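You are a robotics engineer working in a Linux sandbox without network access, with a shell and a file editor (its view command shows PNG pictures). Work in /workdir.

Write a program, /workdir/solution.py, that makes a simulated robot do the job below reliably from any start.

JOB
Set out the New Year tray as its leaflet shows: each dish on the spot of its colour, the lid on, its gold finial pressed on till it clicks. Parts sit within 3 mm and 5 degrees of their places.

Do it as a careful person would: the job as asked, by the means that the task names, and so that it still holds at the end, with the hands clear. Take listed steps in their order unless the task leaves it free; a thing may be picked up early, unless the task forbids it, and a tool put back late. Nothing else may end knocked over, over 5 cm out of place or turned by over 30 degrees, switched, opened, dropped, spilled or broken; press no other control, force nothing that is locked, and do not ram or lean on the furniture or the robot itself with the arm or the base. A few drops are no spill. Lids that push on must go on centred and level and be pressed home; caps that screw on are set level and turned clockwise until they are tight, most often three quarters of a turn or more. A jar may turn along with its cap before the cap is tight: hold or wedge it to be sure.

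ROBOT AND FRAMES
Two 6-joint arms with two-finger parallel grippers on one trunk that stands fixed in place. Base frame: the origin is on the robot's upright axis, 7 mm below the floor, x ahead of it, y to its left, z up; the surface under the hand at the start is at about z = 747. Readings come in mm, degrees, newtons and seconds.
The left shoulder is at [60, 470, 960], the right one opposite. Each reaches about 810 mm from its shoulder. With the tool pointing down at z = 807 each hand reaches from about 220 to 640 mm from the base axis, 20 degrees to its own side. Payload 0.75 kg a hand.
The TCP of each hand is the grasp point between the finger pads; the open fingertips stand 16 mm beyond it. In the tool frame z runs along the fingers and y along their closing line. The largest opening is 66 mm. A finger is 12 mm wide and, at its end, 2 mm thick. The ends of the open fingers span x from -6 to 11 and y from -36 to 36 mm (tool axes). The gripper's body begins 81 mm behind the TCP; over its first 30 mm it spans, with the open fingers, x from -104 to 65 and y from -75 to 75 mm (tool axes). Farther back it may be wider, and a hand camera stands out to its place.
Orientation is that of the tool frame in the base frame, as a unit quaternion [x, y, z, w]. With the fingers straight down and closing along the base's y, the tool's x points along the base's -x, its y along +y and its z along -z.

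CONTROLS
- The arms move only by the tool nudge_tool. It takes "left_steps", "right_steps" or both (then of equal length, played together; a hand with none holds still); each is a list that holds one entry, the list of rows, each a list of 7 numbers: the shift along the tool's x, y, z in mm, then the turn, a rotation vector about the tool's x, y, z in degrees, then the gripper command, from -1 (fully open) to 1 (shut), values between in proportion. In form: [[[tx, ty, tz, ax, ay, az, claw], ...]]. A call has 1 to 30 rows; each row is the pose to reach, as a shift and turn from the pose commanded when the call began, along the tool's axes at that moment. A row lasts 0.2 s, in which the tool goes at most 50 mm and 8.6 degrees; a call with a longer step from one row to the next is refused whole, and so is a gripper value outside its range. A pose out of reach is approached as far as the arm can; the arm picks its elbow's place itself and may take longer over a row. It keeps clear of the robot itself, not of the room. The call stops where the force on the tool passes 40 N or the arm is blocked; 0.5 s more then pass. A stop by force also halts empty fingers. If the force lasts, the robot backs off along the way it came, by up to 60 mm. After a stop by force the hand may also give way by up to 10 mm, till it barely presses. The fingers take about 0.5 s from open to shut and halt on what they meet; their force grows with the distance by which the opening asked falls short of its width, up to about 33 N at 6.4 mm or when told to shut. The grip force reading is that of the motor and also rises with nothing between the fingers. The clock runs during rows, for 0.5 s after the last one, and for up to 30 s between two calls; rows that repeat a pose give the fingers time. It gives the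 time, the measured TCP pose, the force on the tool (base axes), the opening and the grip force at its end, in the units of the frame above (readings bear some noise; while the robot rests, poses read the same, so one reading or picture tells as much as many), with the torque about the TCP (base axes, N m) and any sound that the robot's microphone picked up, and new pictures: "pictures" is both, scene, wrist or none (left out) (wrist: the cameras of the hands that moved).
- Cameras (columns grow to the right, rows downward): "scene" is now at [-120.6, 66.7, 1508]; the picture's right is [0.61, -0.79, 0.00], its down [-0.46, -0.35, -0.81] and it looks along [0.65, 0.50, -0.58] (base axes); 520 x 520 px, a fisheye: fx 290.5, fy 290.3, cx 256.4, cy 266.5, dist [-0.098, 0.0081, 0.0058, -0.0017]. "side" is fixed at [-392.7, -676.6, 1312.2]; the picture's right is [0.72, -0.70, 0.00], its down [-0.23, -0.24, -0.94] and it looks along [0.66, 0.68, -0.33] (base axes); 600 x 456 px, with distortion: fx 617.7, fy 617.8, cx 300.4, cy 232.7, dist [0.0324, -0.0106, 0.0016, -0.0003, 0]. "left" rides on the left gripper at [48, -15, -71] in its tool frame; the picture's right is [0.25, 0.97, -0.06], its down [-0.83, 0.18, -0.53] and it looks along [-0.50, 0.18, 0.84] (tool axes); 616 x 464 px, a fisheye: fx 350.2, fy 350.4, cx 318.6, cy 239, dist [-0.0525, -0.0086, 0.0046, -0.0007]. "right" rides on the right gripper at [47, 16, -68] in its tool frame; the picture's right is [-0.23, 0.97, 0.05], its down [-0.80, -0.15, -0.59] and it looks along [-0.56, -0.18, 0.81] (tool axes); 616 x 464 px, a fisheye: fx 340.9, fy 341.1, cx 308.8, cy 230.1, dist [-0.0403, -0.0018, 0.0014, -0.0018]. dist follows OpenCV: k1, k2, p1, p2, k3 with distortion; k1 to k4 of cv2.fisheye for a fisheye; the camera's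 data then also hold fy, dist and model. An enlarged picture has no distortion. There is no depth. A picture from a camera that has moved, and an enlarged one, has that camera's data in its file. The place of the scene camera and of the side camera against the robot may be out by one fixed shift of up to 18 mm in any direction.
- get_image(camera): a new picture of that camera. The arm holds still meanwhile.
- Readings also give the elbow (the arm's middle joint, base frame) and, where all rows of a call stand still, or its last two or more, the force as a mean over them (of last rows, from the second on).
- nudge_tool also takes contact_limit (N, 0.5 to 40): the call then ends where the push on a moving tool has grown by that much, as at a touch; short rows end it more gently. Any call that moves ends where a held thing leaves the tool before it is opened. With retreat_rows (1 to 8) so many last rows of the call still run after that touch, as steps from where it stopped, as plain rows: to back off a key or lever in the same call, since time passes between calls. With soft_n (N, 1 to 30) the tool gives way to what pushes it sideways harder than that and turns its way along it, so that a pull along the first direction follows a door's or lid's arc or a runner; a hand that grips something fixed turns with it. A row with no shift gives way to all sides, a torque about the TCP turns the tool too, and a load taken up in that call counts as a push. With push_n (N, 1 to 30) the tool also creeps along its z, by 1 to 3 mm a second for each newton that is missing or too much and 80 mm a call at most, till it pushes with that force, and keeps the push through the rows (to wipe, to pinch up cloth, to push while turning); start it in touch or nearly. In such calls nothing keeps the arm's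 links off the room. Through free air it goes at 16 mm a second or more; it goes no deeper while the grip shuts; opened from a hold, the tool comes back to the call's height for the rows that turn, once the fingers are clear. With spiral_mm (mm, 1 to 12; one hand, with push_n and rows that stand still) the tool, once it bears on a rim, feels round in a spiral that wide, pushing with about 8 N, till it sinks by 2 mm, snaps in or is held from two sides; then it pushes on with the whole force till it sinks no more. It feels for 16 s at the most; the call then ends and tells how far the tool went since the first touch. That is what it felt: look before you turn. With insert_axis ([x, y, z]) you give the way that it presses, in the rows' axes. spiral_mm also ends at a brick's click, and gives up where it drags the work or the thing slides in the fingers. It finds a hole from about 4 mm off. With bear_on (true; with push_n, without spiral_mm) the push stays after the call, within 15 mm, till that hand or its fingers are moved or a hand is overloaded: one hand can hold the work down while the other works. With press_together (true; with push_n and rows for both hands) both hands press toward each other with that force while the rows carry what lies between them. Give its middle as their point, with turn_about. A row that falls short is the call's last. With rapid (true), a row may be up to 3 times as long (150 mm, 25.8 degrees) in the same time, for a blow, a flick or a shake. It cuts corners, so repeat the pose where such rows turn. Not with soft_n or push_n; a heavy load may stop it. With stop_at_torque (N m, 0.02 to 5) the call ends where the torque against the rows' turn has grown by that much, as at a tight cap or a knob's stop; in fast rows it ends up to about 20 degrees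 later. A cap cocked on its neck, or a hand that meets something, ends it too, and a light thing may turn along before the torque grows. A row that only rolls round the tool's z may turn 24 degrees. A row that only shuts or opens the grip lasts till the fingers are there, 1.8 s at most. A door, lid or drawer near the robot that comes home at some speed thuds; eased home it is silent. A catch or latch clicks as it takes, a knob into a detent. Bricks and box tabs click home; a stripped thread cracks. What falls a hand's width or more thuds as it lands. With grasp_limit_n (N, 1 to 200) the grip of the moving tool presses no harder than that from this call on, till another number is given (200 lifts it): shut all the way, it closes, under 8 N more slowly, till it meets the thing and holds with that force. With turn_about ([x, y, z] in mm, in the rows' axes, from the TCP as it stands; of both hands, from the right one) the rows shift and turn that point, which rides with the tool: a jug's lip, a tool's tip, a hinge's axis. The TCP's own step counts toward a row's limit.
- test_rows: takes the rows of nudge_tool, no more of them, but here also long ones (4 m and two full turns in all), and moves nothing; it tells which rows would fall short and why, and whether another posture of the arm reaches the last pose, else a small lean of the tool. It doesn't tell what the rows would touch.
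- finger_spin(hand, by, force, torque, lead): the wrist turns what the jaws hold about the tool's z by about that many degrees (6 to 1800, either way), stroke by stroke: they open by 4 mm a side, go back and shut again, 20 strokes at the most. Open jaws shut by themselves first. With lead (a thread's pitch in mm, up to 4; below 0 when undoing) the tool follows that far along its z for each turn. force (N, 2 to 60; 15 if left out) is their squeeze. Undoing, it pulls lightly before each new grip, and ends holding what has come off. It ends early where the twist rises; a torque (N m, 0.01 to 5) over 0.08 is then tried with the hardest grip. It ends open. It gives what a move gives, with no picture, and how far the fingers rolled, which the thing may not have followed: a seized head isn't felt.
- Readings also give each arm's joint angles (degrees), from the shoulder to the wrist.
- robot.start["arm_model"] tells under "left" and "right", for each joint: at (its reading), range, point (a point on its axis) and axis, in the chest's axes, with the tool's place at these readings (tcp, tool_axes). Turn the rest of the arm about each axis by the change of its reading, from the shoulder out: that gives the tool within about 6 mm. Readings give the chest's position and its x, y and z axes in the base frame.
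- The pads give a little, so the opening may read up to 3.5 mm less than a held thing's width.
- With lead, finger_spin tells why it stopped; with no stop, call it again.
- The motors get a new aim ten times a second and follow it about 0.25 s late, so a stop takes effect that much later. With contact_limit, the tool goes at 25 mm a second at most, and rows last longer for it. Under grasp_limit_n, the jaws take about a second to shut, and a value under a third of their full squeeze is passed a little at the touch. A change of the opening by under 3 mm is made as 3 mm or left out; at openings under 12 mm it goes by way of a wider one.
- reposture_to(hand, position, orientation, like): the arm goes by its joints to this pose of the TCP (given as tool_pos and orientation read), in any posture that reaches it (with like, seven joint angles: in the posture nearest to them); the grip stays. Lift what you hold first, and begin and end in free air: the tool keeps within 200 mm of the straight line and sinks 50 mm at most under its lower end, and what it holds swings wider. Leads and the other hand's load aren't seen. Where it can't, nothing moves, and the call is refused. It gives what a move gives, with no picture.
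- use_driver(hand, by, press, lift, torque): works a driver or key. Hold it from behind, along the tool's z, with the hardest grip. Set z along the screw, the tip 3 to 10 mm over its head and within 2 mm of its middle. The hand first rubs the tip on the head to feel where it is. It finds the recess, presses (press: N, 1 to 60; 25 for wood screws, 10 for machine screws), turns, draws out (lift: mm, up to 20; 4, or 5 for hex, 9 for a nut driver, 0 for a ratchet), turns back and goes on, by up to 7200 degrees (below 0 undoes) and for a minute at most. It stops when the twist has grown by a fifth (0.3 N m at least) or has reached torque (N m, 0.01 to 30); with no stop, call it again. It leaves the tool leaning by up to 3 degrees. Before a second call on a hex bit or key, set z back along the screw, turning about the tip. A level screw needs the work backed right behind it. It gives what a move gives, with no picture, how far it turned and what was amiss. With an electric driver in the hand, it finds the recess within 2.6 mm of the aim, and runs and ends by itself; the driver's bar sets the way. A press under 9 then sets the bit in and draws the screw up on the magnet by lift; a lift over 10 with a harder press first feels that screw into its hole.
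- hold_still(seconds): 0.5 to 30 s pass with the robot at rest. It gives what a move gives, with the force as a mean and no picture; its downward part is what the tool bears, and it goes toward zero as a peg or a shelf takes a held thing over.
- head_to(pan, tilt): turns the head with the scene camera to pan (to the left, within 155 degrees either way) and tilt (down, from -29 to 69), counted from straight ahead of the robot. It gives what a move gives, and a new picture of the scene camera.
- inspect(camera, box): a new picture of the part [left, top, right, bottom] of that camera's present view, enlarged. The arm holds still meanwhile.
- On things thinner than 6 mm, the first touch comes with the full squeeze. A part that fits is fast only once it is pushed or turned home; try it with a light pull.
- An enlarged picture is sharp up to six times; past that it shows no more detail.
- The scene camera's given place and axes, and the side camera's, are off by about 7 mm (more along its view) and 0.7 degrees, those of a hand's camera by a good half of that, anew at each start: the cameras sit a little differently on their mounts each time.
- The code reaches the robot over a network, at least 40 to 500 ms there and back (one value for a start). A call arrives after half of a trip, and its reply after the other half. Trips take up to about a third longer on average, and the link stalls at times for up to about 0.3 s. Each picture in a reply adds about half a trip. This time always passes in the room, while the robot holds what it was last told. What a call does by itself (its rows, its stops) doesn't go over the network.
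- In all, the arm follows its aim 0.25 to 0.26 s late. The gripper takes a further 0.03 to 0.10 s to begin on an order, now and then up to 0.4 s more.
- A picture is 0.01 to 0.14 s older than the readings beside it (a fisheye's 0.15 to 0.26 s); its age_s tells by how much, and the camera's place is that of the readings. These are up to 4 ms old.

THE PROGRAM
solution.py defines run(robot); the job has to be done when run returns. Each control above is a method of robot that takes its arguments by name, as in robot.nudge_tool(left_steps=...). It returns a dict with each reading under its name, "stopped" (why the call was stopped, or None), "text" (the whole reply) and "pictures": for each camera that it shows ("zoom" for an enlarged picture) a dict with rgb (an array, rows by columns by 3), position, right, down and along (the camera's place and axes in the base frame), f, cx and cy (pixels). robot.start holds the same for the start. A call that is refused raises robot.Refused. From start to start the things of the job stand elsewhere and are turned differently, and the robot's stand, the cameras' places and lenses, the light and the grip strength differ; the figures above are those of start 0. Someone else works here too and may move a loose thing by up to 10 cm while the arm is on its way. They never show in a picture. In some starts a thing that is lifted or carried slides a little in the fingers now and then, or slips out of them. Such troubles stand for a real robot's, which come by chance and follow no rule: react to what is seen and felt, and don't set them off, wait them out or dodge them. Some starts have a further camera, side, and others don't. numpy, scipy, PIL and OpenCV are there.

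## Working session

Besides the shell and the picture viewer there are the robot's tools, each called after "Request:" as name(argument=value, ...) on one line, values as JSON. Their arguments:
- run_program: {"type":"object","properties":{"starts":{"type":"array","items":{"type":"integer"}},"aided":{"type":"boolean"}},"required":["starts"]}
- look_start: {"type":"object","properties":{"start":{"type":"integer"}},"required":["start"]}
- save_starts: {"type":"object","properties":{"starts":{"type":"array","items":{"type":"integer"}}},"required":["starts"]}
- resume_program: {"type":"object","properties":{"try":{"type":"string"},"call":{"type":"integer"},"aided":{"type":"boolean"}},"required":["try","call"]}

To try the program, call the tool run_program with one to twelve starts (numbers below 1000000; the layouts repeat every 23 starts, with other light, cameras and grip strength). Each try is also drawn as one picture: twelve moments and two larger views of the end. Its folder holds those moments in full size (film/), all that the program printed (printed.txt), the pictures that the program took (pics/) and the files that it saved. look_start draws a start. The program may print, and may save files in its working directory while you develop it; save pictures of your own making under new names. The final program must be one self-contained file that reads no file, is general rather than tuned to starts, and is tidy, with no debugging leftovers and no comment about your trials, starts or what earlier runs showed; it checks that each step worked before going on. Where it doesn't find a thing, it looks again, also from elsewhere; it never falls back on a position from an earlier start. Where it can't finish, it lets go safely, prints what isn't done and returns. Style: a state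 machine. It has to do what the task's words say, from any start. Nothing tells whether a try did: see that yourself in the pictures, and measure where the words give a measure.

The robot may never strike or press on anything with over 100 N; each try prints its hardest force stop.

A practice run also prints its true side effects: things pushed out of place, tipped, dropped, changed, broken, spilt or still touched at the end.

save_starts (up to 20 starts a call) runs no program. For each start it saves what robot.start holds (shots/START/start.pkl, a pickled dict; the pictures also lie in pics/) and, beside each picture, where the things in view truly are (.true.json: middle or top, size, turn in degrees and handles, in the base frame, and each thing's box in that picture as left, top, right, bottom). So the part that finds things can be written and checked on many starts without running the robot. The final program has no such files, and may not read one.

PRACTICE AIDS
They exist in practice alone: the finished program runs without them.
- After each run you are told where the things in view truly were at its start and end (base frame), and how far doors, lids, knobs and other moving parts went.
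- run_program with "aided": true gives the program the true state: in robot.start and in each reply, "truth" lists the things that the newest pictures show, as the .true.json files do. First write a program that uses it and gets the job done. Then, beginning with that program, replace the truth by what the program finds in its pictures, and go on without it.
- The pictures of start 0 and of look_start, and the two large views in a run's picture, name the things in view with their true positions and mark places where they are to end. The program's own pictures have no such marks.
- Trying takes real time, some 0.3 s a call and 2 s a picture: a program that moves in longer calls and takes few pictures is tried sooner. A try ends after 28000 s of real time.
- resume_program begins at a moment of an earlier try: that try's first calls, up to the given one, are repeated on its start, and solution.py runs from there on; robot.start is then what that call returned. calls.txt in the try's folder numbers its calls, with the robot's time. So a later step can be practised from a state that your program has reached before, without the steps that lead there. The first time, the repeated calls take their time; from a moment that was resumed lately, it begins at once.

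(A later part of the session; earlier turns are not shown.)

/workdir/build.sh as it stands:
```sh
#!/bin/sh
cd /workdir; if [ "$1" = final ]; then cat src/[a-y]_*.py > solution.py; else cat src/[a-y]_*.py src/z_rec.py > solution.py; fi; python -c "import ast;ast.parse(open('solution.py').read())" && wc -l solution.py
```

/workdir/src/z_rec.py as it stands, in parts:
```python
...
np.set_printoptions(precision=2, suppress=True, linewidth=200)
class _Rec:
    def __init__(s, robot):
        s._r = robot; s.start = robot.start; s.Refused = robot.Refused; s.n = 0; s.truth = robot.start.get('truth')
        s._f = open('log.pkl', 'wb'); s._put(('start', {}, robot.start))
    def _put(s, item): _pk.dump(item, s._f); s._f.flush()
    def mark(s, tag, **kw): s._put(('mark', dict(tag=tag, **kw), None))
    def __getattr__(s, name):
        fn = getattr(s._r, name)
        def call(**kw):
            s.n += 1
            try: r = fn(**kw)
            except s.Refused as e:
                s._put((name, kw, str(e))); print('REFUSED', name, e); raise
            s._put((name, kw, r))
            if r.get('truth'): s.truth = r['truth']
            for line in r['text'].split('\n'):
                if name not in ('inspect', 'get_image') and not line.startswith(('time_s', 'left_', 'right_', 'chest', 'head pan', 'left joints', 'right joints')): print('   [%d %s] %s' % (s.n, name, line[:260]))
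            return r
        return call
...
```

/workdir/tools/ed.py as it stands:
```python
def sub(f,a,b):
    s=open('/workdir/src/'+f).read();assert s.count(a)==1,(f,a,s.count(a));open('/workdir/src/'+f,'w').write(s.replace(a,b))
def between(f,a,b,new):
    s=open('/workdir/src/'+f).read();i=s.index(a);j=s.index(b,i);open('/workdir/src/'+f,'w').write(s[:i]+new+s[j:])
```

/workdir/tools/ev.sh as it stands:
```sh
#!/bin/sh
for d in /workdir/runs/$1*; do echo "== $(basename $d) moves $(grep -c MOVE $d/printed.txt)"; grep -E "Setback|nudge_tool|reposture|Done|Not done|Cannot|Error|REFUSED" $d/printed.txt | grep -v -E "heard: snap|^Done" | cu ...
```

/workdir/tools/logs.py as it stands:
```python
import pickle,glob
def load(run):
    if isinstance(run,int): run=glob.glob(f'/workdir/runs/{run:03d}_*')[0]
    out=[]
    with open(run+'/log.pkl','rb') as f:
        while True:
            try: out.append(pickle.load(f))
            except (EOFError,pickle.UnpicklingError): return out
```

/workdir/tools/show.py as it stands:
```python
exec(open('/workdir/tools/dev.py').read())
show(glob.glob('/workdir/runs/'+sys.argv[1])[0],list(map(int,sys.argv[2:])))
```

Request:
run_program(starts=[0,8,10,17,19,5], aided=true)

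```text
start 0: the program ran to its end; ended at 908 s after 497 calls; force stops 0; side effects: none; picture: runs/019_start0/film.png
truly, at the start (base frame, mm): new year tray middle [467.0, 334.0, 771.0], turned -75.0 degrees; candy cup middle [489.0, 45.0, 777.0], turned -113.0 degrees; peanut roll dish middle [563.0, 41.0, 777.0], turned 85.0 degrees; roast peanut dish middle [383.0, -66.0, 777.0], turned 148.0 degrees; sesame ball dish middle [634.0, -42.0, 777.0], turned 157.0 degrees; green pea dish middle [487.0, -76.0, 777.0], turned -132.0 degrees; peanut roll dish middle [570.0, 170.0, 777.0], turned -151.0 degrees; roast peanut dish middle [369.0, 130.0, 777.0], turned 4.0 degrees; sesame ball dish middle [472.0, 141.0, 777.0], turned -40.0 degrees; green pea dish middle [386.0, 27.0, 777.0], turned -107.0 degrees; window lid middle [409.0, 628.0, 789.0], turned 156.0 degrees; lid finial middle [299.0, 355.0, 774.0], turned 112.0 degrees; new year tray board middle [451.0, 288.0, 753.0], turned -84.0 degrees; new year tray leaflet middle [741.0, 406.0, 880.0], turned -81.0 degrees
truly, at the end (base frame, mm): new year tray middle [458.0, 337.0, 771.0], turned -75.0 degrees; candy cup middle [459.0, 336.0, 785.0], turned -131.0 degrees; peanut roll dish middle [441.0, 403.0, 785.0], turned 105.0 degrees; roast peanut dish middle [398.0, 371.0, 785.0], turned 150.0 degrees; sesame ball dish middle [391.0, 319.0, 785.0], turned -165.0 degrees; green pea dish middle [424.0, 276.0, 785.0], turned -119.0 degrees; peanut roll dish middle [477.0, 270.0, 785.0], turned -74.0 degrees; roast peanut dish middle [518.0, 302.0, 785.0], turned -30.0 degrees; sesame ball dish middle [525.0, 355.0, 785.0], turned 15.0 degrees; green pea dish middle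 [493.0, 396.0, 785.0], turned 60.0 degrees; window lid middle [459.0, 337.0, 797.0], turned 105.0 degrees; lid finial middle [459.0, 337.0, 829.0], turned 112.0 degrees
ial ok m0.89 n52 sur [1.4 -1.0 1.6 0.1 -0.1 -0.0] moved [1.3 -0.8 0.1 0.0 0.0 0.0]
  #461 grasp
     #462 settle 1 calls left 1.4 [-0.3 -1.3 1.0 -0.1 -0.0 -0.2]
     #463 sight finial ok m0.88 n54 sur [-1.2 -0.0 2.0 -0.0 0.5 0.0] moved [-0.4 0.0 0.1 -0.0 -0.0 -0.0]
  #465 lift
     #467 held m0.78 n36 change [0.4 0.1 -0.8 0.2 0.4 0.0] gap 29.7
  #467 carry
     #470 held m0.91 n36 change [-0.0 0.0 -0.1 0.1 0.2 0.1] gap 29.7
     #470 sight lid ok m0.93 n137 sur [1.4 -0.3 0.3 0.0 -0.2 -0.0] moved [1.1 -0.3 0.1 0.0 -0.0 0.0]
     #470 OFF [-2.3 2.1 23.9 0.2 0.6 -0.5]
  #470 lower
     #473 settle 3 calls left 1.0 [-0.8 -0.7 -0.2 -0.0 -0.2 0.1]
     #474 held m0.90 n36 change [0.0 0.0 0.0 0.1 -0.2 0.0] gap 29.7
     #474 sight lid ok m0.95 n134 sur [-0.2 0.3 -0.1 -0.0 -0.1 -0.0] moved [-0.1 0.2 -0.0 -0.0 -0.0 0.0]
     #474 OFF [-0.6 -0.8 15.9 -0.2 -0.3 0.1]
     #475 settle 1 calls left 0.7 [0.6 -0.4 -1.0 -0.0 0.0 -0.2]
     #476 held m0.92 n37 change [0.0 -0.0 0.0 0.1 -0.1 0.0] gap 29.7
     #476 sight lid ok m0.94 n133 sur [-0.1 -0.2 0.1 -0.0 -0.0 -0.0] moved [-0.0 -0.1 0.0 -0.0 -0.0 -0.0]
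     #476 OFF [0.7 -0.3 15.1 -0.0 -0.1 -0.2]
     #478 held m0.93 n37 change [0.0 0.0 -0.2 0.1 -0.1 0.0] gap 29.7
     #478 sight lid ok m0.92 n125 sur [0.4 -0.0 -0.1 -0.0 -0.1 0.0] moved [0.1 -0.0 -0.0 -0.0 -0.0 -0.0]
     #478 OFF [0.5 -0.1 2.7 -0.2 -0.2 -0.2]
     #479 bear F [-1.1 0.4 11.3] at [466.8 335.0 848.2] None
     #480 held m0.93 n37 change [0.0 -0.0 -0.1 0.1 -0.0 0.0] gap 29.7
     #480 sight lid ok m0.93 n125 sur [0.1 0.0 -0.1 -0.0 -0.0 -0.0] moved [0.0 0.0 -0.0 -0.0 -0.0 -0.0]
     #480 OFF [0.5 -0.2 2.7 -0.3 -0.2 -0.3]
     #481 bear F [-1.2 0.1 13.6] at [466.8 335.0 848.1] None
     #482 held m0.95 n36 change [0.0 0.0 -0.0 0.0 0.1 0.0] gap 29.7
     #482 sight lid ok m0.92 n127 sur [0.0 0.2 0.2 -0.0 -0.0 -0.0] moved [-0.0 0.1 0.0 -0.0 -0.0 -0.0]
     #482 OFF [0.4 -0.2 2.7 -0.4 -0.1 -0.4]
  #482 press
     #483 bear F [-1.7 0.3 18.0] at [466.9 335.0 848.0] None
     #484 bear F [-0.7 0.8 20.3] at [466.9 335.0 847.9] None
   [485 nudge_tool] heard: snap
     #485 bear F [-0.5 0.3 21.0] at [466.3 335.2 846.9] snap
  #485 release
     #490 sight lid ok m0.87 n167 sur [-0.2 -0.3 -0.3 0.0 0.1 -0.0] moved [-0.0 -0.1 -0.0 0.0 0.0 -0.0]
  => finial PLACED [0.1 -0.0 -0.0 0.0 0.0 0.1] m0.90
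  #490 choose
  #490 survey
     discover: was missing {} now {} []
  #497 choose
  #497 finish
Done: the dishes are on their spots, the lid is on and the finial has clicked.

start 8: the program ran to its end; ended at 767 s after 504 calls; force stops 0; side effects: none; picture: runs/019_start8/film.png
truly, at the start (base frame, mm): new year tray middle [525.0, 200.0, 755.0], turned -78.0 degrees; candy cup middle [502.0, -85.0, 761.0], turned 65.0 degrees; peanut roll dish middle [617.0, -108.0, 761.0], turned -154.0 degrees; roast peanut dish middle [488.0, 15.0, 761.0], turned -133.0 degrees; sesame ball dish middle [424.0, -181.0, 761.0], turned -109.0 degrees; green pea dish middle [515.0, -173.0, 761.0], turned -64.0 degrees; peanut roll dish middle [409.0, -67.0, 761.0], turned -134.0 degrees; roast peanut dish middle [692.0, -195.0, 758.0], turned -153.0 degrees; sesame ball dish middle [617.0, 1.0, 761.0], turned -141.0 degrees; green pea dish middle [372.0, 169.0, 761.0], turned -133.0 degrees; window lid middle [556.0, 493.0, 773.0], turned 162.0 degrees; lid finial middle [387.0, 399.0, 759.0], turned -69.0 degrees; new year tray board middle [523.0, 171.0, 738.0], turned -93.0 degrees
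truly, at the end (base frame, mm): new year tray middle [525.0, 202.0, 755.0], turned -79.0 degrees; candy cup middle [525.0, 202.0, 769.0], turned 103.0 degrees; peanut roll dish middle [513.0, 267.0, 769.0], turned 101.0 degrees; roast peanut dish middle [471.0, 238.0, 769.0], turned 146.0 degrees; sesame ball dish middle [424.0, -181.0, 761.0], turned -109.0 degrees; green pea dish middle [515.0, -173.0, 761.0], turned -64.0 degrees; peanut roll dish middle [538.0, 137.0, 769.0], turned -79.0 degrees; roast peanut dish middle [693.0, -195.0, 757.0], turned -153.0 degrees; sesame ball dish middle [617.0, 1.0, 761.0], turned -141.0 degrees; green pea dish middle [372.0, 169.0, 761.0], turned -133.0 degrees; window lid middle [556.0, 493.0, 773.0], turned 162.0 degrees; lid finial middle [387.0, 399.0, 759.0], turned -69.0 degrees
   #432 settle 3 calls left 1.0 [0.7 0.5 -0.7 -0.0 -0.3 -0.1]
     #433 held m0.77 n140 change [0.2 -0.0 -0.0 -0.0 0.4 0.1] gap 2.1
     #433 sight tray ok m0.67 n485 sur [0.2 0.3 -0.1 0.1 -0.2 0.0] moved [0.0 0.1 -0.0 -0.0 -0.0 -0.0]
     #433 OFF [1.2 0.8 16.1 0.2 -0.8 -0.2]
     #437 settle 4 calls left 1.1 [-0.5 -0.3 -0.1 -0.0 0.5 -0.2]
     #438 held m0.83 n140 change [0.1 -0.0 0.0 -0.0 0.5 -0.0] gap 2.1
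     #438 sight tray ok m0.67 n482 sur [-0.2 -0.2 0.0 0.0 -0.1 0.0] moved [-0.1 -0.1 0.0 -0.0 -0.0 0.0]
     #438 OFF [-0.3 0.4 16.1 0.4 -0.2 -0.1]
     #441 settle 3 calls left 1.0 [-0.8 -0.2 -0.2 -0.0 0.3 -0.0]
     #442 held m0.78 n140 change [-0.1 0.0 -0.1 -0.0 -0.3 0.0] gap 2.1
     #442 sight tray ok m0.67 n432 sur [-0.1 0.2 -0.0 0.3 -0.1 -0.1] moved [-0.0 0.0 0.0 0.0 0.0 -0.0]
     #442 OFF [-0.9 -0.2 10.3 -0.3 0.2 0.0]
     #444 held m0.65 n140 change [0.2 -0.0 0.1 -0.1 0.3 0.2] gap 2.1
     #444 sight tray ok m0.69 n341 sur [0.1 0.5 -0.1 0.2 0.0 -0.2] moved [0.1 0.1 -0.0 0.0 0.0 -0.1]
     #444 OFF [0.8 -0.8 0.8 0.1 -0.6 0.0]
  #444 release
     #449 sight tray ok m0.72 n712 sur [0.1 -0.4 0.2 -0.2 0.1 0.0] moved [0.1 -0.1 0.0 -0.0 0.0 0.0]
  => white dish PLACED [-0.9 -0.1 0.0 0.0 -0.0 -0.2] m0.87
  #449 choose
  #449 survey
     discover: was missing {} now {} []
  #456 choose
Setback in choose: the white dish cannot be taken
  #456 recover
  #456 survey
     discover: was missing {} now {} []
  #462 choose
Setback in choose: the white dish cannot be taken
  #462 recover
  #462 survey
     discover: was missing {} now {} []
  #468 choose
Setback in choose: the white dish cannot be taken
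  #468 recover
  #468 survey
     discover: was missing {} now {} []
  #474 choose
Setback in choose: the white dish cannot be taken
  #474 recover
  #474 survey
     discover: was missing {} now {} []
  #480 choose
Setback in choose: the white dish cannot be taken
  #480 recover
  #480 survey
     discover: was missing {} now {} []
  #486 choose
Setback in choose: the white dish cannot be taken
  #486 recover
  #486 survey
     discover: was missing {} now {} []
  #492 choose
Setback in choose: the white dish cannot be taken
  #492 recover
  #492 survey
     discover: was missing {} now {} []
  #498 choose
Setback in choose: the white dish cannot be taken
  #498 recover
  #498 survey
     discover: was missing {} now {} []
  #504 choose
Setback in choose: the white dish cannot be taken
  #504 give_up
Not done: white dish, blue dish, yellow dish, lid, finial

start 10: the program ran to its end; ended at 1137 s after 547 calls; force stops 0; side effects: none; picture: runs/019_start10/film.png
truly, at the start (base frame, mm): new year tray middle [562.0, 196.0, 767.0], turned -83.0 degrees; candy cup middle [571.0, -67.0, 773.0], turned 151.0 degrees; peanut roll dish middle [375.0, 157.0, 773.0], turned -161.0 degrees; roast peanut dish middle [508.0, -149.0, 773.0], turned 109.0 degrees; sesame ball dish middle [409.0, 20.0, 773.0], turned 115.0 degrees; green pea dish middle [413.0, -93.0, 773.0], turned -68.0 degrees; peanut roll dish middle [377.0, -167.0, 773.0], turned -47.0 degrees; roast peanut dish middle [677.0, -199.0, 773.0], turned -114.0 degrees; sesame ball dish middle [621.0, 13.0, 773.0], turned -24.0 degrees; green pea dish middle [526.0, 12.0, 773.0], turned 173.0 degrees; window lid middle [580.0, 450.0, 785.0], turned 25.0 degrees; lid finial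 middle [427.0, 409.0, 771.0], turned -163.0 degrees; new year tray board middle [531.0, 175.0, 750.0], turned -92.0 degrees
truly, at the end (base frame, mm): new year tray middle [563.0, 196.0, 767.0], turned -83.0 degrees; candy cup middle [562.0, 197.0, 782.0], turned 162.0 degrees; peanut roll dish middle [555.0, 263.0, 782.0], turned 97.0 degrees; roast peanut dish middle [508.0, 237.0, 782.0], turned 142.0 degrees; sesame ball dish middle [495.0, 188.0, 782.0], turned -173.0 degrees; green pea dish middle [520.0, 143.0, 782.0], turned -128.0 degrees; peanut roll dish middle [572.0, 128.0, 782.0], turned -83.0 degrees; roast peanut dish middle [616.0, 155.0, 782.0], turned -37.0 degrees; sesame ball dish middle [630.0, 204.0, 782.0], turned 7.0 degrees; green pea dish middle [604.0, 250.0, 782.0], turned 52.0 degrees; window lid middle [563.0, 196.0, 793.0], turned 3.0 degrees; lid finial middle [563.0, 196.0, 825.0], turned 49.0 degrees
k in carry: the left arm stopped: stopped in row 9 (left hand): the held thing left the tool; the commanded pose is now the measured one
  #505 recover
  #505 survey
     discover: was missing {('finial', ''): 1} now {} [('finial', '430.0 398.9 753.1', 0)]
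  #514 choose
  MOVE finial by left from [430.0 398.9 753.1] to [561.7 184.9 807.3] placing True lean 8 site [-0.4 0.8 17.6]
  #514 approach
     #516 sight finial ok m0.84 n55 sur [0.2 -0.7 0.2 -0.1 -0.1 0.0] moved [0.2 -0.6 0.0 0.0 -0.0 0.0]
  #516 grasp
     #517 settle 1 calls left 1.1 [0.5 -1.0 -0.5 -0.0 0.0 0.0]
     #518 sight finial ok m0.90 n54 sur [-1.3 -0.1 2.0 0.1 0.4 0.0] moved [-0.5 -0.0 0.1 0.0 0.0 0.0]
  #520 lift
     #522 held m0.87 n36 change [0.5 -0.0 -0.4 0.2 0.2 0.1] gap 29.5
  #522 carry
     #525 held m0.84 n36 change [0.0 0.0 -0.1 -0.2 0.0 -0.0] gap 29.5
     #525 sight lid ok m0.90 n132 sur [0.3 -0.7 0.4 -0.2 0.1 0.0] moved [0.3 -0.4 0.1 -0.0 0.0 0.0]
     #525 OFF [-0.1 -1.2 23.9 -0.1 0.0 -0.0]
  #525 lower
     #526 settle 1 calls left 0.6 [0.1 0.1 -1.1 0.0 0.2 -0.1]
     #527 held m0.91 n36 change [0.0 0.0 -0.1 -0.1 0.2 -0.0] gap 29.5
     #527 sight lid ok m0.92 n128 sur [-0.0 -0.0 -0.0 -0.1 0.0 0.0] moved [0.0 0.0 -0.0 -0.0 0.0 0.0]
     #527 OFF [-0.1 -0.2 15.0 0.1 -0.1 -0.1]
     #529 held m0.78 n36 change [0.0 -0.0 -0.0 -0.0 0.1 -0.0] gap 29.5
     #529 sight lid ok m0.92 n121 sur [0.3 0.1 -0.1 -0.1 0.0 0.0] moved [0.1 0.1 -0.0 -0.0 0.0 0.0]
     #529 OFF [0.6 -0.5 2.6 0.0 -0.5 -0.2]
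     #530 bear F [-2.6 1.2 12.3] at [558.6 193.7 843.5] None
     #531 held m0.78 n36 change [-0.0 0.0 0.0 -0.0 -0.0 -0.0] gap 29.5
     #531 sight lid ok m0.91 n121 sur [0.1 0.0 0.0 -0.1 0.0 0.0] moved [0.1 0.0 0.0 -0.0 0.0 0.0]
     #531 OFF [0.6 -0.5 2.6 -0.0 -0.5 -0.3]
     #532 bear F [-1.5 0.6 13.0] at [558.6 193.7 843.5] None
     #533 held m0.81 n36 change [-0.0 0.0 0.0 -0.1 -0.1 -0.0] gap 29.5
     #533 sight lid ok m0.91 n121 sur [0.0 -0.0 0.0 -0.0 0.0 0.0] moved [0.0 -0.0 0.0 -0.0 0.0 0.0]
     #533 OFF [0.5 -0.6 2.5 -0.1 -0.4 -0.3]
  #533 press
   [534 nudge_tool] heard: snap
     #534 bear F [-0.9 0.3 14.5] at [558.1 194.1 842.4] snap
  #534 release
     #539 sight lid ok m0.86 n159 sur [-1.2 -0.2 -0.0 0.1 -0.1 -0.0] moved [-0.3 -0.1 -0.0 0.0 -0.0 -0.0]
  => finial PLACED [0.3 -0.2 -0.0 0.0 0.0 -0.8] m0.81
  #539 choose
  #539 survey
     discover: was missing {} now {} []
  #547 choose
  #547 finish
Done: the dishes are on their spots, the lid is on and the finial has clicked.

start 17: the program ran to its end; ended at 930 s after 520 calls; force stops 0; side effects: none; picture: runs/019_start17/film.png
truly, at the start (base frame, mm): new year tray middle [497.0, 234.0, 770.0], turned -93.0 degrees; candy cup middle [463.0, -6.0, 776.0], turned 64.0 degrees; peanut roll dish middle [587.0, -100.0, 776.0], turned 134.0 degrees; roast peanut dish middle [372.0, 59.0, 776.0], turned 72.0 degrees; sesame ball dish middle [341.0, -27.0, 776.0], turned 8.0 degrees; green pea dish middle [589.0, 86.0, 776.0], turned 158.0 degrees; peanut roll dish middle [331.0, -157.0, 774.0], turned -100.0 degrees; roast peanut dish middle [458.0, 87.0, 776.0], turned -41.0 degrees; sesame ball dish middle [562.0, -2.0, 776.0], turned -6.0 degrees; green pea dish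 middle [461.0, -107.0, 776.0], turned -103.0 degrees; window lid middle [470.0, 530.0, 788.0], turned 44.0 degrees; lid finial middle [314.0, 216.0, 774.0], turned 141.0 degrees; new year tray board middle [473.0, 233.0, 753.0], turned -89.0 degrees
truly, at the end (base frame, mm): new year tray middle [497.0, 234.0, 770.0], turned -93.0 degrees; candy cup middle [497.0, 235.0, 786.0], turned 120.0 degrees; peanut roll dish middle [500.0, 299.0, 784.0], turned 87.0 degrees; roast peanut dish middle [452.0, 283.0, 784.0], turned 132.0 degrees; sesame ball dish middle [562.0, 231.0, 784.0], turned -3.0 degrees; green pea dish middle [546.0, 278.0, 784.0], turned 42.0 degrees; peanut roll dish middle [493.0, 168.0, 784.0], turned -93.0 degrees; roast peanut dish middle [540.0, 185.0, 784.0], turned -48.0 degrees; sesame ball dish middle [430.0, 238.0, 784.0], turned 177.0 degrees; green pea dish middle [447.0, 190.0, 784.0], turned -138.0 degrees; window lid middle [497.0, 234.0, 796.0], turned 14.0 degrees; lid finial middle [497.0, 234.0, 826.0], turned 157.0 degrees
0.0 0.0 -0.0]
  => lid PLACED [0.3 0.3 0.0 0.0 -0.0 0.0] m0.90
  #482 choose
  MOVE finial by left from [317.7 222.5 755.2] to [501.8 242.1 808.3] placing True lean 0 site [0.0 -0.0 16.4]
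  #482 approach
     #484 sight finial ok m0.82 n51 sur [-0.7 -0.6 2.6 0.3 0.6 -0.0] moved [0.1 -0.8 0.1 0.0 0.0 -0.0]
  #484 grasp
     #485 settle 1 calls left 0.8 [-0.7 0.6 0.6 -0.2 -0.2 -0.3]
     #486 sight finial ok m0.79 n53 sur [-0.3 0.4 1.1 0.3 0.4 0.0] moved [0.0 0.1 0.1 0.0 0.0 -0.0]
     #489 settle 2 calls left 0.9 [0.8 0.4 0.8 -0.3 -0.1 0.2]
  #490 lift
     #492 held m0.79 n35 change [0.9 -0.0 0.2 0.1 0.9 0.0] gap 28.4
  #492 carry
     #495 held m0.80 n34 change [0.1 0.0 -0.2 0.1 0.0 0.0] gap 28.4
     #495 sight lid ok m0.89 n156 sur [-0.0 -0.3 0.5 -0.2 -0.2 0.0] moved [-0.1 -0.2 0.1 -0.0 -0.0 -0.0]
     #495 OFF [1.6 1.0 22.6 -0.1 0.3 0.1]
  #495 lower
     #498 settle 3 calls left 0.7 [-0.7 0.5 -0.3 -0.2 -0.1 0.0]
     #499 held m0.76 n34 change [0.1 -0.0 -0.0 0.1 -0.1 -0.0] gap 28.4
     #499 sight lid ok m0.87 n153 sur [-0.3 0.5 -0.1 -0.1 -0.4 0.0] moved [-0.2 0.3 -0.0 -0.0 -0.0 -0.0]
     #499 OFF [-0.1 -0.1 15.9 -0.3 0.0 0.0]
     #501 held m0.79 n34 change [-0.0 0.0 -0.1 -0.3 0.4 0.0] gap 28.4
     #501 sight lid ok m0.87 n143 sur [0.1 -0.1 0.0 -0.1 -0.4 0.0] moved [-0.0 -0.0 0.0 -0.0 -0.0 0.0]
     #501 OFF [0.5 -0.3 2.3 0.1 0.2 0.0]
     #502 bear F [-0.7 0.2 13.7] at [500.6 232.6 847.1] None
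     #503 held m0.73 n34 change [0.0 -0.0 0.0 -0.0 0.3 -0.0] gap 28.4
     #503 sight lid ok m0.88 n141 sur [0.2 -0.1 -0.1 -0.1 -0.3 -0.0] moved [0.0 -0.0 -0.0 -0.0 -0.0 -0.0]
     #503 OFF [0.7 -0.3 2.1 0.4 0.1 0.0]
     #504 bear F [-0.9 0.6 13.8] at [500.7 232.7 847.1] None
     #505 held m0.73 n34 change [-0.0 -0.0 0.0 -0.1 0.2 -0.0] gap 28.4
     #505 sight lid ok m0.88 n143 sur [0.1 -0.0 -0.0 -0.1 -0.2 -0.0] moved [0.0 0.0 -0.0 -0.0 -0.0 -0.0]
     #505 OFF [0.7 -0.3 2.1 0.6 0.3 0.1]
  #505 press
     #506 bear F [1.5 -0.6 16.3] at [500.6 232.7 847.0] None
     #507 bear F [1.1 -0.8 16.2] at [500.5 232.7 847.0] None
   [508 nudge_tool] heard: snap
     #508 bear F [2.3 -0.8 18.4] at [500.2 232.5 846.0] snap
  #508 release
     #513 sight lid ok m0.86 n169 sur [-0.8 -0.1 -0.1 -0.0 -0.0 -0.0] moved [-0.2 -0.0 -0.0 -0.0 -0.0 -0.0]
  => finial PLACED [0.1 -0.4 -0.0 0.0 0.0 0.1] m0.87
  #513 choose
  #513 survey
     discover: was missing {} now {} []
  #520 choose
  #520 finish
Done: the dishes are on their spots, the lid is on and the finial has clicked.

start 19: the program ran to its end; ended at 1077 s after 607 calls; force stops 0; side effects: none; picture: runs/019_start19/film.png
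truly, at the start (base frame, mm): new year tray middle [570.0, 164.0, 768.0], turned -98.0 degrees; candy cup middle [535.0, -112.0, 774.0], turned 50.0 degrees; peanut roll dish middle [633.0, -21.0, 774.0], turned -40.0 degrees; roast peanut dish middle [412.0, -26.0, 774.0], turned 180.0 degrees; sesame ball dish middle [602.0, -223.0, 774.0], turned -10.0 degrees; green pea dish middle [563.0, 5.0, 774.0], turned -119.0 degrees; peanut roll dish middle [507.0, -192.0, 774.0], turned 55.0 degrees; roast peanut dish middle [611.0, -123.0, 774.0], turned -81.0 degrees; sesame ball dish middle [404.0, -187.0, 774.0], turned -6.0 degrees; green pea dish middle [429.0, -108.0, 774.0], turned 127.0 degrees; window lid middle [574.0, 395.0, 785.0], turned -16.0 degrees; lid finial middle [419.0, 273.0, 771.0], turned -175.0 degrees; new year tray board middle [547.0, 132.0, 751.0], turned -95.0 degrees
truly, at the end (base frame, mm): new year tray middle [567.0, 165.0, 768.0], turned -98.0 degrees; candy cup middle [567.0, 166.0, 782.0], turned 81.0 degrees; peanut roll dish middle [557.0, 100.0, 782.0], turned -98.0 degrees; roast peanut dish middle [528.0, 218.0, 782.0], turned 127.0 degrees; sesame ball dish middle [632.0, 156.0, 782.0], turned -8.0 degrees; green pea dish middle [620.0, 205.0, 782.0], turned 37.0 degrees; peanut roll dish middle [576.0, 231.0, 782.0], turned 82.0 degrees; roast peanut dish middle [606.0, 113.0, 782.0], turned -53.0 degrees; sesame ball dish middle [502.0, 176.0, 782.0], turned 171.0 degrees; green pea dish middle [514.0, 126.0, 782.0], turned -143.0 degrees; window lid middle [567.0, 165.0, 793.0], turned -39.0 degrees; lid finial middle [567.0, 165.0, 824.0], turned 90.0 degrees
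.2 -0.3 0.0] moved [0.8 -1.1 0.0 0.0 0.0 -0.0]
  #568 grasp
     #569 settle 1 calls left 1.3 [1.1 0.7 1.4 -0.0 -0.1 -0.2]
     #570 sight finial ok m0.79 n54 sur [-0.9 0.6 2.0 0.1 0.4 0.0] moved [-0.3 0.1 0.1 -0.0 0.0 -0.0]
  #572 lift
     #574 held m0.82 n32 change [-0.1 0.1 -0.8 0.0 1.0 -0.1] gap 28.3
  #574 carry
     #577 held m0.76 n34 change [0.0 0.1 -0.3 0.2 -2.0 -0.1] gap 28.3
     #577 sight lid ok m0.90 n145 sur [-0.1 0.1 -0.4 -0.2 0.3 0.0] moved [0.1 0.2 -0.1 -0.0 0.0 0.0]
     #577 OFF [-2.8 -1.0 24.0 0.1 2.3 0.2]
  #577 lower
     #579 settle 2 calls left 0.3 [-0.1 0.1 -0.7 0.1 0.0 -0.4]
     #580 held m0.83 n32 change [0.5 -0.1 -0.5 0.1 1.2 0.0] gap 28.3
     #580 sight lid ok m0.89 n138 sur [-0.1 -0.2 -0.1 -0.2 0.1 0.0] moved [0.0 -0.1 -0.0 -0.0 0.0 0.0]
     #580 OFF [0.7 0.8 15.7 0.4 -1.2 -0.5]
     #583 settle 3 calls left 0.5 [-0.2 -0.4 -0.5 0.0 0.1 0.0]
     #584 held m0.92 n31 change [0.1 -0.0 -0.3 0.0 0.6 0.0] gap 28.3
     #584 sight lid ok m0.93 n137 sur [0.1 -0.0 -0.0 -0.1 0.1 0.0] moved [0.1 -0.0 -0.0 -0.0 0.0 0.0]
     #584 OFF [0.3 -0.1 15.1 0.2 -0.6 0.1]
     #586 held m0.87 n32 change [0.1 -0.1 -0.1 0.2 0.0 0.1] gap 28.3
     #586 sight lid ok m0.90 n127 sur [0.0 -0.1 0.1 -0.1 0.1 -0.0] moved [0.0 -0.0 0.0 -0.0 0.0 0.0]
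     #586 OFF [0.6 -0.3 2.8 0.3 -0.3 -0.0]
     #587 bear F [-1.6 0.8 10.1] at [560.2 158.4 842.9] None
     #588 held m0.84 n32 change [0.0 -0.0 -0.1 0.1 -0.1 0.0] gap 28.3
     #588 sight lid ok m0.91 n127 sur [-0.1 0.1 -0.3 -0.1 0.1 -0.0] moved [-0.0 0.0 -0.0 -0.0 0.0 0.0]
     #588 OFF [0.5 -0.2 2.8 0.2 -0.3 0.0]
     #589 bear F [-1.9 0.6 14.7] at [560.5 158.3 842.6] None
     #590 held m0.84 n32 change [0.0 -0.0 -0.0 0.1 -0.1 0.0] gap 28.3
     #590 sight lid ok m0.92 n128 sur [0.2 -0.1 -0.2 -0.1 0.1 -0.0] moved [0.1 -0.0 -0.0 -0.0 0.0 0.0]
     #590 OFF [0.6 -0.2 2.8 0.3 -0.3 0.0]
  #590 press
     #591 bear F [-2.0 1.1 14.5] at [560.5 158.3 842.5] None
     #592 bear F [1.7 -0.9 18.1] at [560.6 158.3 842.5] None
     #593 bear F [2.3 -1.6 21.5] at [560.5 158.3 842.3] None
   [594 nudge_tool] heard: snap
     #594 bear F [0.5 -0.9 21.6] at [560.3 158.4 841.3] snap
  #594 release
     #599 sight lid ok m0.87 n168 sur [0.9 -0.2 0.9 0.1 -0.0 -0.0] moved [0.2 -0.1 0.1 0.0 0.0 0.0]
  => finial PLACED [0.2 -0.0 -0.0 0.0 0.0 -0.8] m0.72
  #599 choose
  #599 survey
     discover: was missing {} now {} []
  #607 choose
  #607 finish
Done: the dishes are on their spots, the lid is on and the finial has clicked.

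start 5: the program ran to its end; ended at 866 s after 514 calls; force stops 0; side effects: none; picture: runs/019_start5/film.png
truly, at the start (base frame, mm): new year tray middle [477.0, 299.0, 765.0], turned -10.0 degrees; candy cup middle [450.0, 29.0, 771.0], turned -54.0 degrees; peanut roll dish middle [353.0, 159.0, 771.0], turned 43.0 degrees; roast peanut dish middle [549.0, 55.0, 771.0], turned 92.0 degrees; sesame ball dish middle [361.0, 30.0, 771.0], turned 38.0 degrees; green pea dish middle [323.0, -76.0, 771.0], turned -150.0 degrees; peanut roll dish middle [483.0, -73.0, 771.0], turned -13.0 degrees; roast peanut dish middle [596.0, -63.0, 771.0], turned -18.0 degrees; sesame ball dish middle [565.0, 155.0, 771.0], turned 71.0 degrees; green pea dish middle [444.0, 119.0, 771.0], turned -19.0 degrees; window lid middle [527.0, 529.0, 782.0], turned -96.0 degrees; lid finial middle [345.0, 538.0, 768.0], turned -37.0 degrees; new year tray board middle [469.0, 291.0, 748.0], turned -94.0 degrees
truly, at the end (base frame, mm): new year tray middle [474.0, 301.0, 765.0], turned -10.0 degrees; candy cup middle [473.0, 300.0, 780.0], turned -50.0 degrees; peanut roll dish middle [537.0, 289.0, 779.0], turned -10.0 degrees; roast peanut dish middle [528.0, 337.0, 779.0], turned 35.0 degrees; sesame ball dish middle [485.0, 364.0, 779.0], turned 80.0 degrees; green pea dish middle [437.0, 354.0, 779.0], turned 125.0 degrees; peanut roll dish middle [409.0, 313.0, 779.0], turned 170.0 degrees; roast peanut dish middle [419.0, 264.0, 779.0], turned -145.0 degrees; sesame ball dish middle [461.0, 236.0, 779.0], turned -101.0 degrees; green pea dish middle [511.0, 247.0, 779.0], turned -56.0 degrees; window lid middle [473.0, 301.0, 790.0], turned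 -129.0 degrees; lid finial middle [473.0, 301.0, 820.0], turned -68.0 degrees
0.5]
     #475 sight finial ok m0.80 n53 sur [-0.5 -0.3 1.5 -0.5 0.7 0.0] moved [-0.0 -0.0 0.1 -0.0 0.0 0.0]
  #477 lift
     #479 held m0.83 n34 change [0.5 0.0 -0.5 0.1 1.6 0.0] gap 28.1
  #479 carry
     #482 held m0.89 n32 change [0.3 0.2 -0.3 -3.7 -3.5 -1.1] gap 28.1
     #482 sight lid ok m0.93 n153 sur [-0.6 0.1 0.4 -0.0 0.1 -0.0] moved [-0.5 0.1 0.1 -0.0 0.0 0.0]
     #482 OFF [2.3 2.2 23.9 3.0 -3.8 0.9]
  #482 lower
     #486 settle 4 calls left 1.5 [1.0 1.1 -0.6 0.1 0.1 0.1]
     #487 held m0.88 n37 change [0.1 -0.1 -0.2 0.1 -0.6 0.0] gap 28.1
     #487 sight lid ok m0.94 n151 sur [-0.2 -0.1 0.2 -0.0 0.0 -0.0] moved [-0.1 -0.1 0.0 -0.0 0.0 0.0]
     #487 OFF [0.9 0.9 14.9 -0.1 -0.3 0.2]
     #489 settle 2 calls left 0.5 [-0.3 -0.2 -0.7 0.1 0.3 -0.1]
     #490 held m0.86 n35 change [-0.3 -0.0 0.2 0.2 -2.5 0.2] gap 28.1
     #490 sight lid ok m0.94 n153 sur [0.2 0.3 -0.2 -0.0 -0.0 0.0] moved [0.1 0.1 -0.0 -0.0 -0.0 -0.0]
     #490 OFF [0.1 -0.5 14.6 -0.6 -2.0 -0.1]
     #492 held m0.81 n35 change [0.1 -0.0 -0.1 0.0 -0.0 0.0] gap 28.1
     #492 sight lid ok m0.94 n141 sur [-0.1 -0.5 0.0 -0.0 0.1 -0.0] moved [-0.0 -0.2 0.0 -0.0 0.0 -0.0]
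     #492 OFF [1.6 0.5 3.0 -0.1 -0.0 -0.1]
     #493 bear F [-1.9 0.7 5.3] at [481.9 305.6 842.4] None
     #494 held m0.89 n34 change [0.1 0.0 -0.1 0.0 -0.0 0.0] gap 28.1
     #494 sight lid ok m0.94 n141 sur [-0.0 -0.0 0.1 0.0 0.0 -0.0] moved [0.0 -0.0 0.0 0.0 0.0 0.0]
     #494 OFF [1.6 0.5 3.0 -0.1 -0.0 -0.1]
     #495 bear F [-2.3 0.7 8.9] at [482.1 305.8 841.7] None
     #496 held m0.89 n34 change [0.1 0.0 -0.1 -0.0 -0.0 0.0] gap 28.1
     #496 sight lid ok m0.95 n141 sur [0.1 0.0 0.3 0.0 0.0 -0.0] moved [0.0 0.0 0.0 0.0 0.0 -0.0]
     #496 OFF [1.4 0.5 2.5 -0.0 0.1 0.0]
  #496 press
     #497 bear F [-2.5 1.0 12.5] at [482.1 305.8 841.6] None
     #498 bear F [-2.8 1.1 16.1] at [482.1 305.8 841.6] None
     #499 bear F [-1.2 0.4 17.5] at [482.1 305.8 840.8] None
     #500 bear F [-2.7 1.1 21.5] at [482.2 305.7 840.8] None
     #501 bear F [-2.1 0.4 23.1] at [482.1 305.7 840.8] None
   [502 nudge_tool] heard: snap
     #502 bear F [-3.9 0.7 24.5] at [481.2 305.1 839.1] snap
  #502 release
     #507 sight lid ok m0.87 n192 sur [0.3 0.4 -0.7 0.0 0.1 0.0] moved [0.1 0.1 -0.1 0.0 0.0 0.0]
  => finial PLACED [0.2 -0.0 0.0 -0.0 -0.0 -0.1] m0.94
  #507 choose
  #507 survey
     discover: was missing {} now {} []
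  #514 choose
  #514 finish
Done: the dishes are on their spots, the lid is on and the finial has clicked.
```

```bash
cd /workdir && cat > /tmp/e.py <<'EOF'
exec(open('/workdir/tools/ed.py').read())
sub('z_rec.py','class _Rec:','''_print = print; _tf = open('trace.txt', 'w')
def print(*a):
    _print(*a, file=_tf, flush=True)
    if str(a[0]).startswith(('Error', 'Not done')): _print(*a)
class _Rec:''')
EOF
python /tmp/e.py; for d in runs/019* runs/013*; do cp $d/printed.txt $d/trace.txt; done; sed -i 's/printed.txt/trace.txt/g' tools/ev.sh; tools/ev.sh 019 150 8; for s in 17 5 0 10; do echo == $s; awk '/MOVE cup.*True/{f=1} f{print} /cup PLACED/{exit}' runs/019_start$s/trace.txt | grep -E "OFF|bear|=>" | tail -9; done
```

```text
== 019_start0 moves 14
Setback in grasp: the fingers do not get down on the blue dish
== 019_start10 moves 18
   [505 nudge_tool] stopped in row 9 (left hand): the held thing left the tool; the commanded pose is now the measured one
Setback in carry: the left arm stopped: stopped in row 9 (left hand): the held thing left the tool; the commanded pose is now the measured one
== 019_start17 moves 16
== 019_start19 moves 19
== 019_start5 moves 14
   [167 nudge_tool] stopped in row 6 (right hand): the held thing left the tool; the commanded pose is now the measured one
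Setback in carry: the right arm stopped: stopped in row 6 (right hand): the held thing left the tool; the commanded pose is now the measured one
== 019_start8 moves 9
Setback in lower: the white dish does not go down into its place
Setback in lower: the white dish does not go down into its place
Setback in choose: the white dish cannot be taken
Setback in choose: the white dish cannot be taken
Setback in choose: the white dish cannot be taken
Setback in choose: the white dish cannot be taken
Setback in choose: the white dish cannot be taken
Setback in choose: the white dish cannot be taken
== 17
     #36 OFF [1.3 -2.4 37.8 -0.7 -0.7 0.0]
     #39 OFF [-0.2 -1.3 11.9 -0.4 -0.4 -0.1]
     #44 OFF [-0.5 -0.9 9.9 -0.2 -0.1 -0.1]
     #46 OFF [0.2 -0.7 1.9 -0.2 -0.1 0.1]
     #47 bear F [0.5 -0.8 5.0] at [475.1 252.8 806.7] None
     #48 OFF [0.8 -0.2 0.3 0.0 -1.1 0.1]
  => cup PLACED [0.3 -0.0 0.0 -0.0 0.0 0.5] m0.88
== 5
     #36 OFF [1.0 0.3 37.9 -0.4 -0.2 -0.1]
     #38 OFF [0.6 0.3 11.8 0.1 0.1 0.1]
     #40 OFF [0.0 -0.1 0.0 0.3 -0.4 -0.1]
  => cup PLACED [-0.0 -0.2 -0.0 0.0 -0.0 0.1] m0.89
== 0
     #35 OFF [1.0 -1.3 38.9 0.3 -0.3 -0.4]
     #37 OFF [1.0 -0.5 11.2 0.2 0.1 0.0]
     #40 OFF [0.5 0.0 10.8 0.0 -0.2 -0.1]
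     #42 OFF [1.1 0.3 -0.0 0.2 -0.1 -0.1]
  => cup PLACED [0.9 0.2 -0.0 0.0 0.0 -0.0] m0.78
== 10
     #58 OFF [-1.9 2.0 35.9 -0.5 -0.4 -0.4]
     #63 OFF [-0.3 1.3 9.9 0.2 -0.2 -0.2]
     #68 OFF [0.2 -0.4 11.2 -0.1 -0.4 -0.2]
     #70 OFF [1.6 -1.3 4.3 -0.8 -1.0 0.0]
     #71 bear F [0.0 0.0 0.9] at [536.1 201.8 813.6] None
     #72 OFF [0.9 -1.1 1.6 -1.5 -1.5 0.1]
     #73 bear F [-2.0 1.2 5.6] at [535.8 202.0 812.2] None
     #74 OFF [0.5 -0.7 0.4 -1.2 -1.5 0.1]
  => cup PLACED [-0.5 1.1 -0.0 0.0 0.0 1.3] m0.82
```

```bash
cd /workdir && cat > tools/tr.py <<'EOF'
"""truth history: tr.py run name-substring [a b]"""
exec(open('/workdir/tools/dev.py').read())
L=load(glob.glob('/workdir/runs/'+sys.argv[1])[0]);n=0;last=None;a,b=map(int,sys.argv[3:5]) if len(sys.argv)>3 else(0,9999)
for name,k,r in L:
    if name in('mark','start'): continue
    n+=1
    if isinstance(r,dict) and r.get('truth') and r.get('pictures') and a<=n<=b:
        s=[(list(map(int,t['centre'])),int(t['yaw']),t['tilt'],list(map(int,t['foot_top_z']))) for t in r['truth'] if sys.argv[2] in t['name'] and 'board' not in t['name'] and 'leaflet' not in t['name']]
        if s and s!=last: print(n,s);last=s
EOF
python tools/tr.py 019_start17 cup | cut -c1-100 | head -50
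```

```text
7 [([463, -6, 776], 64, 0, [759, 793])]
33 [([463, -6, 783], 62, 0, [766, 801])]
36 [([498, 233, 823], 120, 1, [806, 841])]
39 [([496, 234, 798], 120, 0, [780, 815])]
44 [([496, 234, 796], 120, 1, [778, 813])]
46 [([497, 234, 788], 120, 1, [770, 806])]
48 [([497, 234, 786], 120, 0, [769, 803])]
53 [([497, 234, 786], 120, 1, [768, 804])]
235 [([497, 235, 786], 120, 1, [768, 804])]
```

```bash
cd /workdir && grep -nE "MOVE|=>|Setback|discover" runs/019_start8/trace.txt | cut -c1-170 | head -30
```

```text
2:     discover: was missing all now {} 0.9991557329295793
4:  MOVE cup by right from [496.2 -85.0 745.2] to [370.0 0.0 745.2] placing False lean 0 site [-13.8 -23.8 24.0]
22:  => cup parked [-0.8 -0.8 0.0 0.0 0.0 0.5] m0.78
24:  MOVE cup by left from [369.2 -0.8 745.2] to [518.3 200.5 753.2] placing True lean 0 site [-26.6 7.1 24.0]
29:  MOVE cup by left from [394.1 19.6 744.3] to [518.3 200.5 753.2] placing True lean 0 site [-26.6 7.1 24.0]
52:  => cup PLACED [-0.2 0.1 -0.0 -0.0 0.0 0.8] m0.80
54:  MOVE green dish by left from [403.2 -67.3 745.2] to [532.8 135.9 753.2] placing True lean 25 site [30.4 -7.0 25.7]
109:  => green dish PLACED [0.3 -0.3 -0.0 0.0 0.0 -0.3] m0.76
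111:  MOVE green dish by right from [611.6 -108.3 745.2] to [380.0 0.0 745.2] placing False lean 25 site [-6.0 21.1 25.7]
133:  => green dish parked [0.1 2.3 0.0 0.0 0.0 0.1] m0.90
135:  MOVE green dish by left from [382.3 -0.1 745.2] to [504.1 265.5 753.1] placing True lean 0 site [-4.3 -21.8 24.0]
177:  => green dish PLACED [-0.5 -0.6 0.0 -0.0 -0.0 -0.3] m0.81
179:  MOVE white dish by left from [481.7 14.9 745.2] to [462.5 236.2 753.2] placing True lean 13 site [30.3 -7.9 24.9]
300:Setback in lower: the white dish does not go down into its place
316:  => white dish parked [1.5 -1.8 0.1 -0.0 0.0 -1.1] m0.86
318:     discover: was missing {} now {} []
320:  MOVE white dish by left from [479.2 14.9 745.2] to [461.9 237.8 753.2] placing True lean 13 site [30.3 -7.9 24.9]
441:Setback in lower: the white dish does not go down into its place
457:  => white dish parked [1.3 1.2 0.0 -0.0 0.0 0.6] m0.88
459:     discover: was missing {} now {} []
461:  MOVE white dish by left from [479.2 13.2 745.2] to [463.2 238.7 753.2] placing True lean 13 site [30.3 -7.9 24.9]
506:  => white dish PLACED [-0.9 -0.1 0.0 0.0 -0.0 -0.2] m0.87
509:     discover: was missing {} now {} []
511:Setback in choose: the white dish cannot be taken
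514:     discover: was missing {} now {} []
516:Setback in choose: the white dish cannot be taken
519:     discover: was missing {} now {} []
521:Setback in choose: the white dish cannot be taken
524:     discover: was missing {} now {} []
526:Setback in choose: the white dish cannot be taken
```

```bash
cd /workdir && python tools/tr.py 019_start17 "new year tray" | head -3; python tools/tr.py 019_start17 "roll" 100 160| tail -2; sed -n 179,250p runs/019_start8/trace.txt | grep -v sight | cut -c1-110; python tools/tr.py 019_start8 "roast" 140 215 | cut -c1-120 | head -30
```

```text
7 [([497, 234, 770], -93, 0, [759, 781])]
148 [([424, -28, 776], -180, 0, [759, 793]), ([493, 167, 784], -93, 0, [767, 802])]
159 [([424, -28, 783], -180, 1, [765, 800]), ([493, 167, 784], -93, 0, [767, 802])]
  MOVE white dish by left from [481.7 14.9 745.2] to [462.5 236.2 753.2] placing True lean 13 site [30.3 -7.9 
  #182 approach
  #184 grasp
     #185 settle 1 calls left 0.4 [-0.3 -0.1 -0.8 0.2 0.1 -0.2]
  #188 lift
     #190 held m0.78 n140 change [-1.0 0.0 -0.0 0.1 -1.4 0.1] gap 2.1
  #190 carry
     #193 held m0.77 n140 change [0.0 0.1 -0.1 0.4 -0.0 0.0] gap 2.1
     #193 OFF [1.3 0.5 46.0 0.2 -0.3 -0.2]
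  #193 lower
     #194 settle 1 calls left 1.7 [1.3 0.8 -0.1 0.1 -0.1 -0.2]
     #195 held m0.79 n140 change [-0.0 0.0 -0.0 0.1 0.0 0.0] gap 2.1
     #195 OFF [1.7 1.0 36.8 0.2 -0.3 -0.2]
     #198 settle 3 calls left 0.6 [-0.2 0.4 0.1 -0.1 -0.2 0.3]
     #199 held m0.78 n140 change [0.2 0.0 -0.0 -0.1 0.4 0.1] gap 2.1
     #199 OFF [0.4 1.0 17.0 0.2 -0.6 0.1]
     #200 settle 1 calls left 0.4 [0.0 -0.3 -0.1 -0.2 0.1 0.1]
     #201 held m0.79 n140 change [0.1 -0.0 0.0 -0.1 0.3 0.0] gap 2.1
     #201 OFF [0.6 0.2 16.9 0.1 -0.4 0.1]
     #202 settle 1 calls left 0.8 [0.4 -0.6 -0.9 -0.1 0.0 -0.1]
     #203 held m0.80 n140 change [0.0 -0.0 0.0 -0.0 0.2 -0.0] gap 2.1
     #203 OFF [0.6 -0.4 9.4 0.2 -0.3 -0.1]
     #205 held m0.70 n137 change [-1.9 0.1 -1.6 0.2 -6.3 -0.5] gap 2.1
     #205 OFF [-1.2 -4.1 3.9 -5.0 3.8 0.6]
     #207 settle 1 calls left 1.3 [1.0 -0.1 0.7 0.1 0.1 0.3]
     #208 held m0.78 n140 change [1.8 -0.1 1.1 0.1 5.3 0.4] gap 2.1
     #208 OFF [2.8 2.8 35.4 4.2 -3.4 0.0]
     #209 settle 1 calls left 0.7 [-0.1 -0.4 -0.9 -0.1 -0.2 -0.2]
     #210 held m0.78 n140 change [-0.0 0.0 0.1 -0.0 0.1 0.0] gap 2.1
     #210 OFF [0.1 -0.1 36.1 0.0 -0.5 -0.2]
     #211 settle 1 calls left 0.8 [0.6 0.4 0.3 -0.2 -0.1 -0.3]
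     #212 held m0.79 n140 change [0.6 -0.0 0.1 -0.2 1.4 0.2] gap 2.1
     #212 OFF [1.5 1.4 16.8 0.9 -1.4 -0.4]
     #214 settle 2 calls left 0.9 [-0.0 0.9 1.0 -0.0 -0.2 -0.0]
     #215 held m0.81 n140 change [-0.3 0.0 0.0 0.0 -0.5 -0.1] gap 2.1
     #215 OFF [0.2 0.8 17.8 -0.3 -0.1 0.1]
     #217 settle 2 calls left 0.4 [-0.1 -0.1 -0.6 0.1 0.1 -0.3]
     #218 held m0.77 n140 change [0.1 0.0 0.1 -0.1 0.3 0.0] gap 2.1
     #218 OFF [0.3 0.1 9.5 0.3 -0.4 -0.3]
     #220 held m0.64 n138 change [-2.1 0.2 -0.5 0.4 -5.9 -0.5] gap 2.1
     #220 OFF [-2.3 -3.4 2.5 -4.2 3.5 0.3]
     #222 settle 1 calls left 1.0 [-0.8 -0.0 -1.0 -0.0 -0.1 -0.2]
     #223 held m0.79 n140 change [1.6 -0.2 0.3 -0.2 4.5 0.3] gap 2.1
     #223 OFF [1.1 2.5 35.0 3.3 -3.2 -0.4]
     #224 settle 1 calls left 1.0 [-0.1 0.7 -0.2 0.2 0.2 -0.3]
     #225 held m0.79 n140 change [0.1 -0.0 0.0 0.0 0.1 0.1] gap 2.1
     #225 OFF [0.1 0.8 36.6 0.3 -0.2 -0.4]
     #226 settle 1 calls left 0.8 [0.2 0.2 1.5 -0.0 -0.1 0.0]
     #227 held m0.76 n140 change [0.2 0.0 -0.0 -0.2 0.7 -0.0] gap 2.1
     #227 OFF [1.1 0.8 18.2 0.5 -1.0 0.1]
     #231 settle 4 calls left 1.6 [0.5 1.0 -0.6 0.1 -0.0 0.4]
     #232 held m0.78 n141 change [0.1 -0.0 0.1 -0.0 0.0 0.2] gap 2.1
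     #232 OFF [0.9 1.4 16.0 0.1 -0.3 0.2]
     #234 settle 2 calls left 0.8 [-0.5 -0.7 0.2 0.2 0.1 0.0]
141 [([488, 15, 761], -133, 0, [744, 778]), ([692, -195, 758], -153, 16, [729, 786])]
190 [([487, 16, 771], -133, 1, [753, 788]), ([692, -195, 758], -153, 16, [729, 786])]
193 [([470, 237, 815], 147, 2, [797, 834]), ([692, -195, 758], -153, 16, [729, 786])]
195 [([471, 238, 806], 147, 2, [787, 825]), ([692, -195, 758], -153, 16, [729, 786])]
199 [([469, 237, 786], 147, 2, [767, 805]), ([692, -195, 758], -153, 16, [729, 786])]
201 [([470, 237, 786], 147, 2, [768, 804]), ([692, -195, 758], -153, 16, [729, 786])]
203 [([470, 236, 779], 147, 2, [761, 797]), ([692, -195, 758], -153, 16, [729, 786])]
205 [([471, 235, 771], 147, 2, [752, 789]), ([692, -195, 758], -153, 16, [729, 786])]
208 [([472, 238, 804], 147, 8, [782, 827]), ([692, -195, 758], -153, 16, [729, 786])]
210 [([470, 237, 805], 147, 3, [786, 824]), ([692, -195, 758], -153, 16, [729, 786])]
212 [([471, 237, 786], 147, 2, [767, 805]), ([692, -195, 758], -153, 16, [729, 786])]
215 [([470, 237, 787], 147, 1, [769, 805]), ([692, -195, 758], -153, 16, [729, 786])]
```

```bash
cd /workdir && python tools/show.py 019_start8 190 203 205 220
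```

```text
(no output)
```

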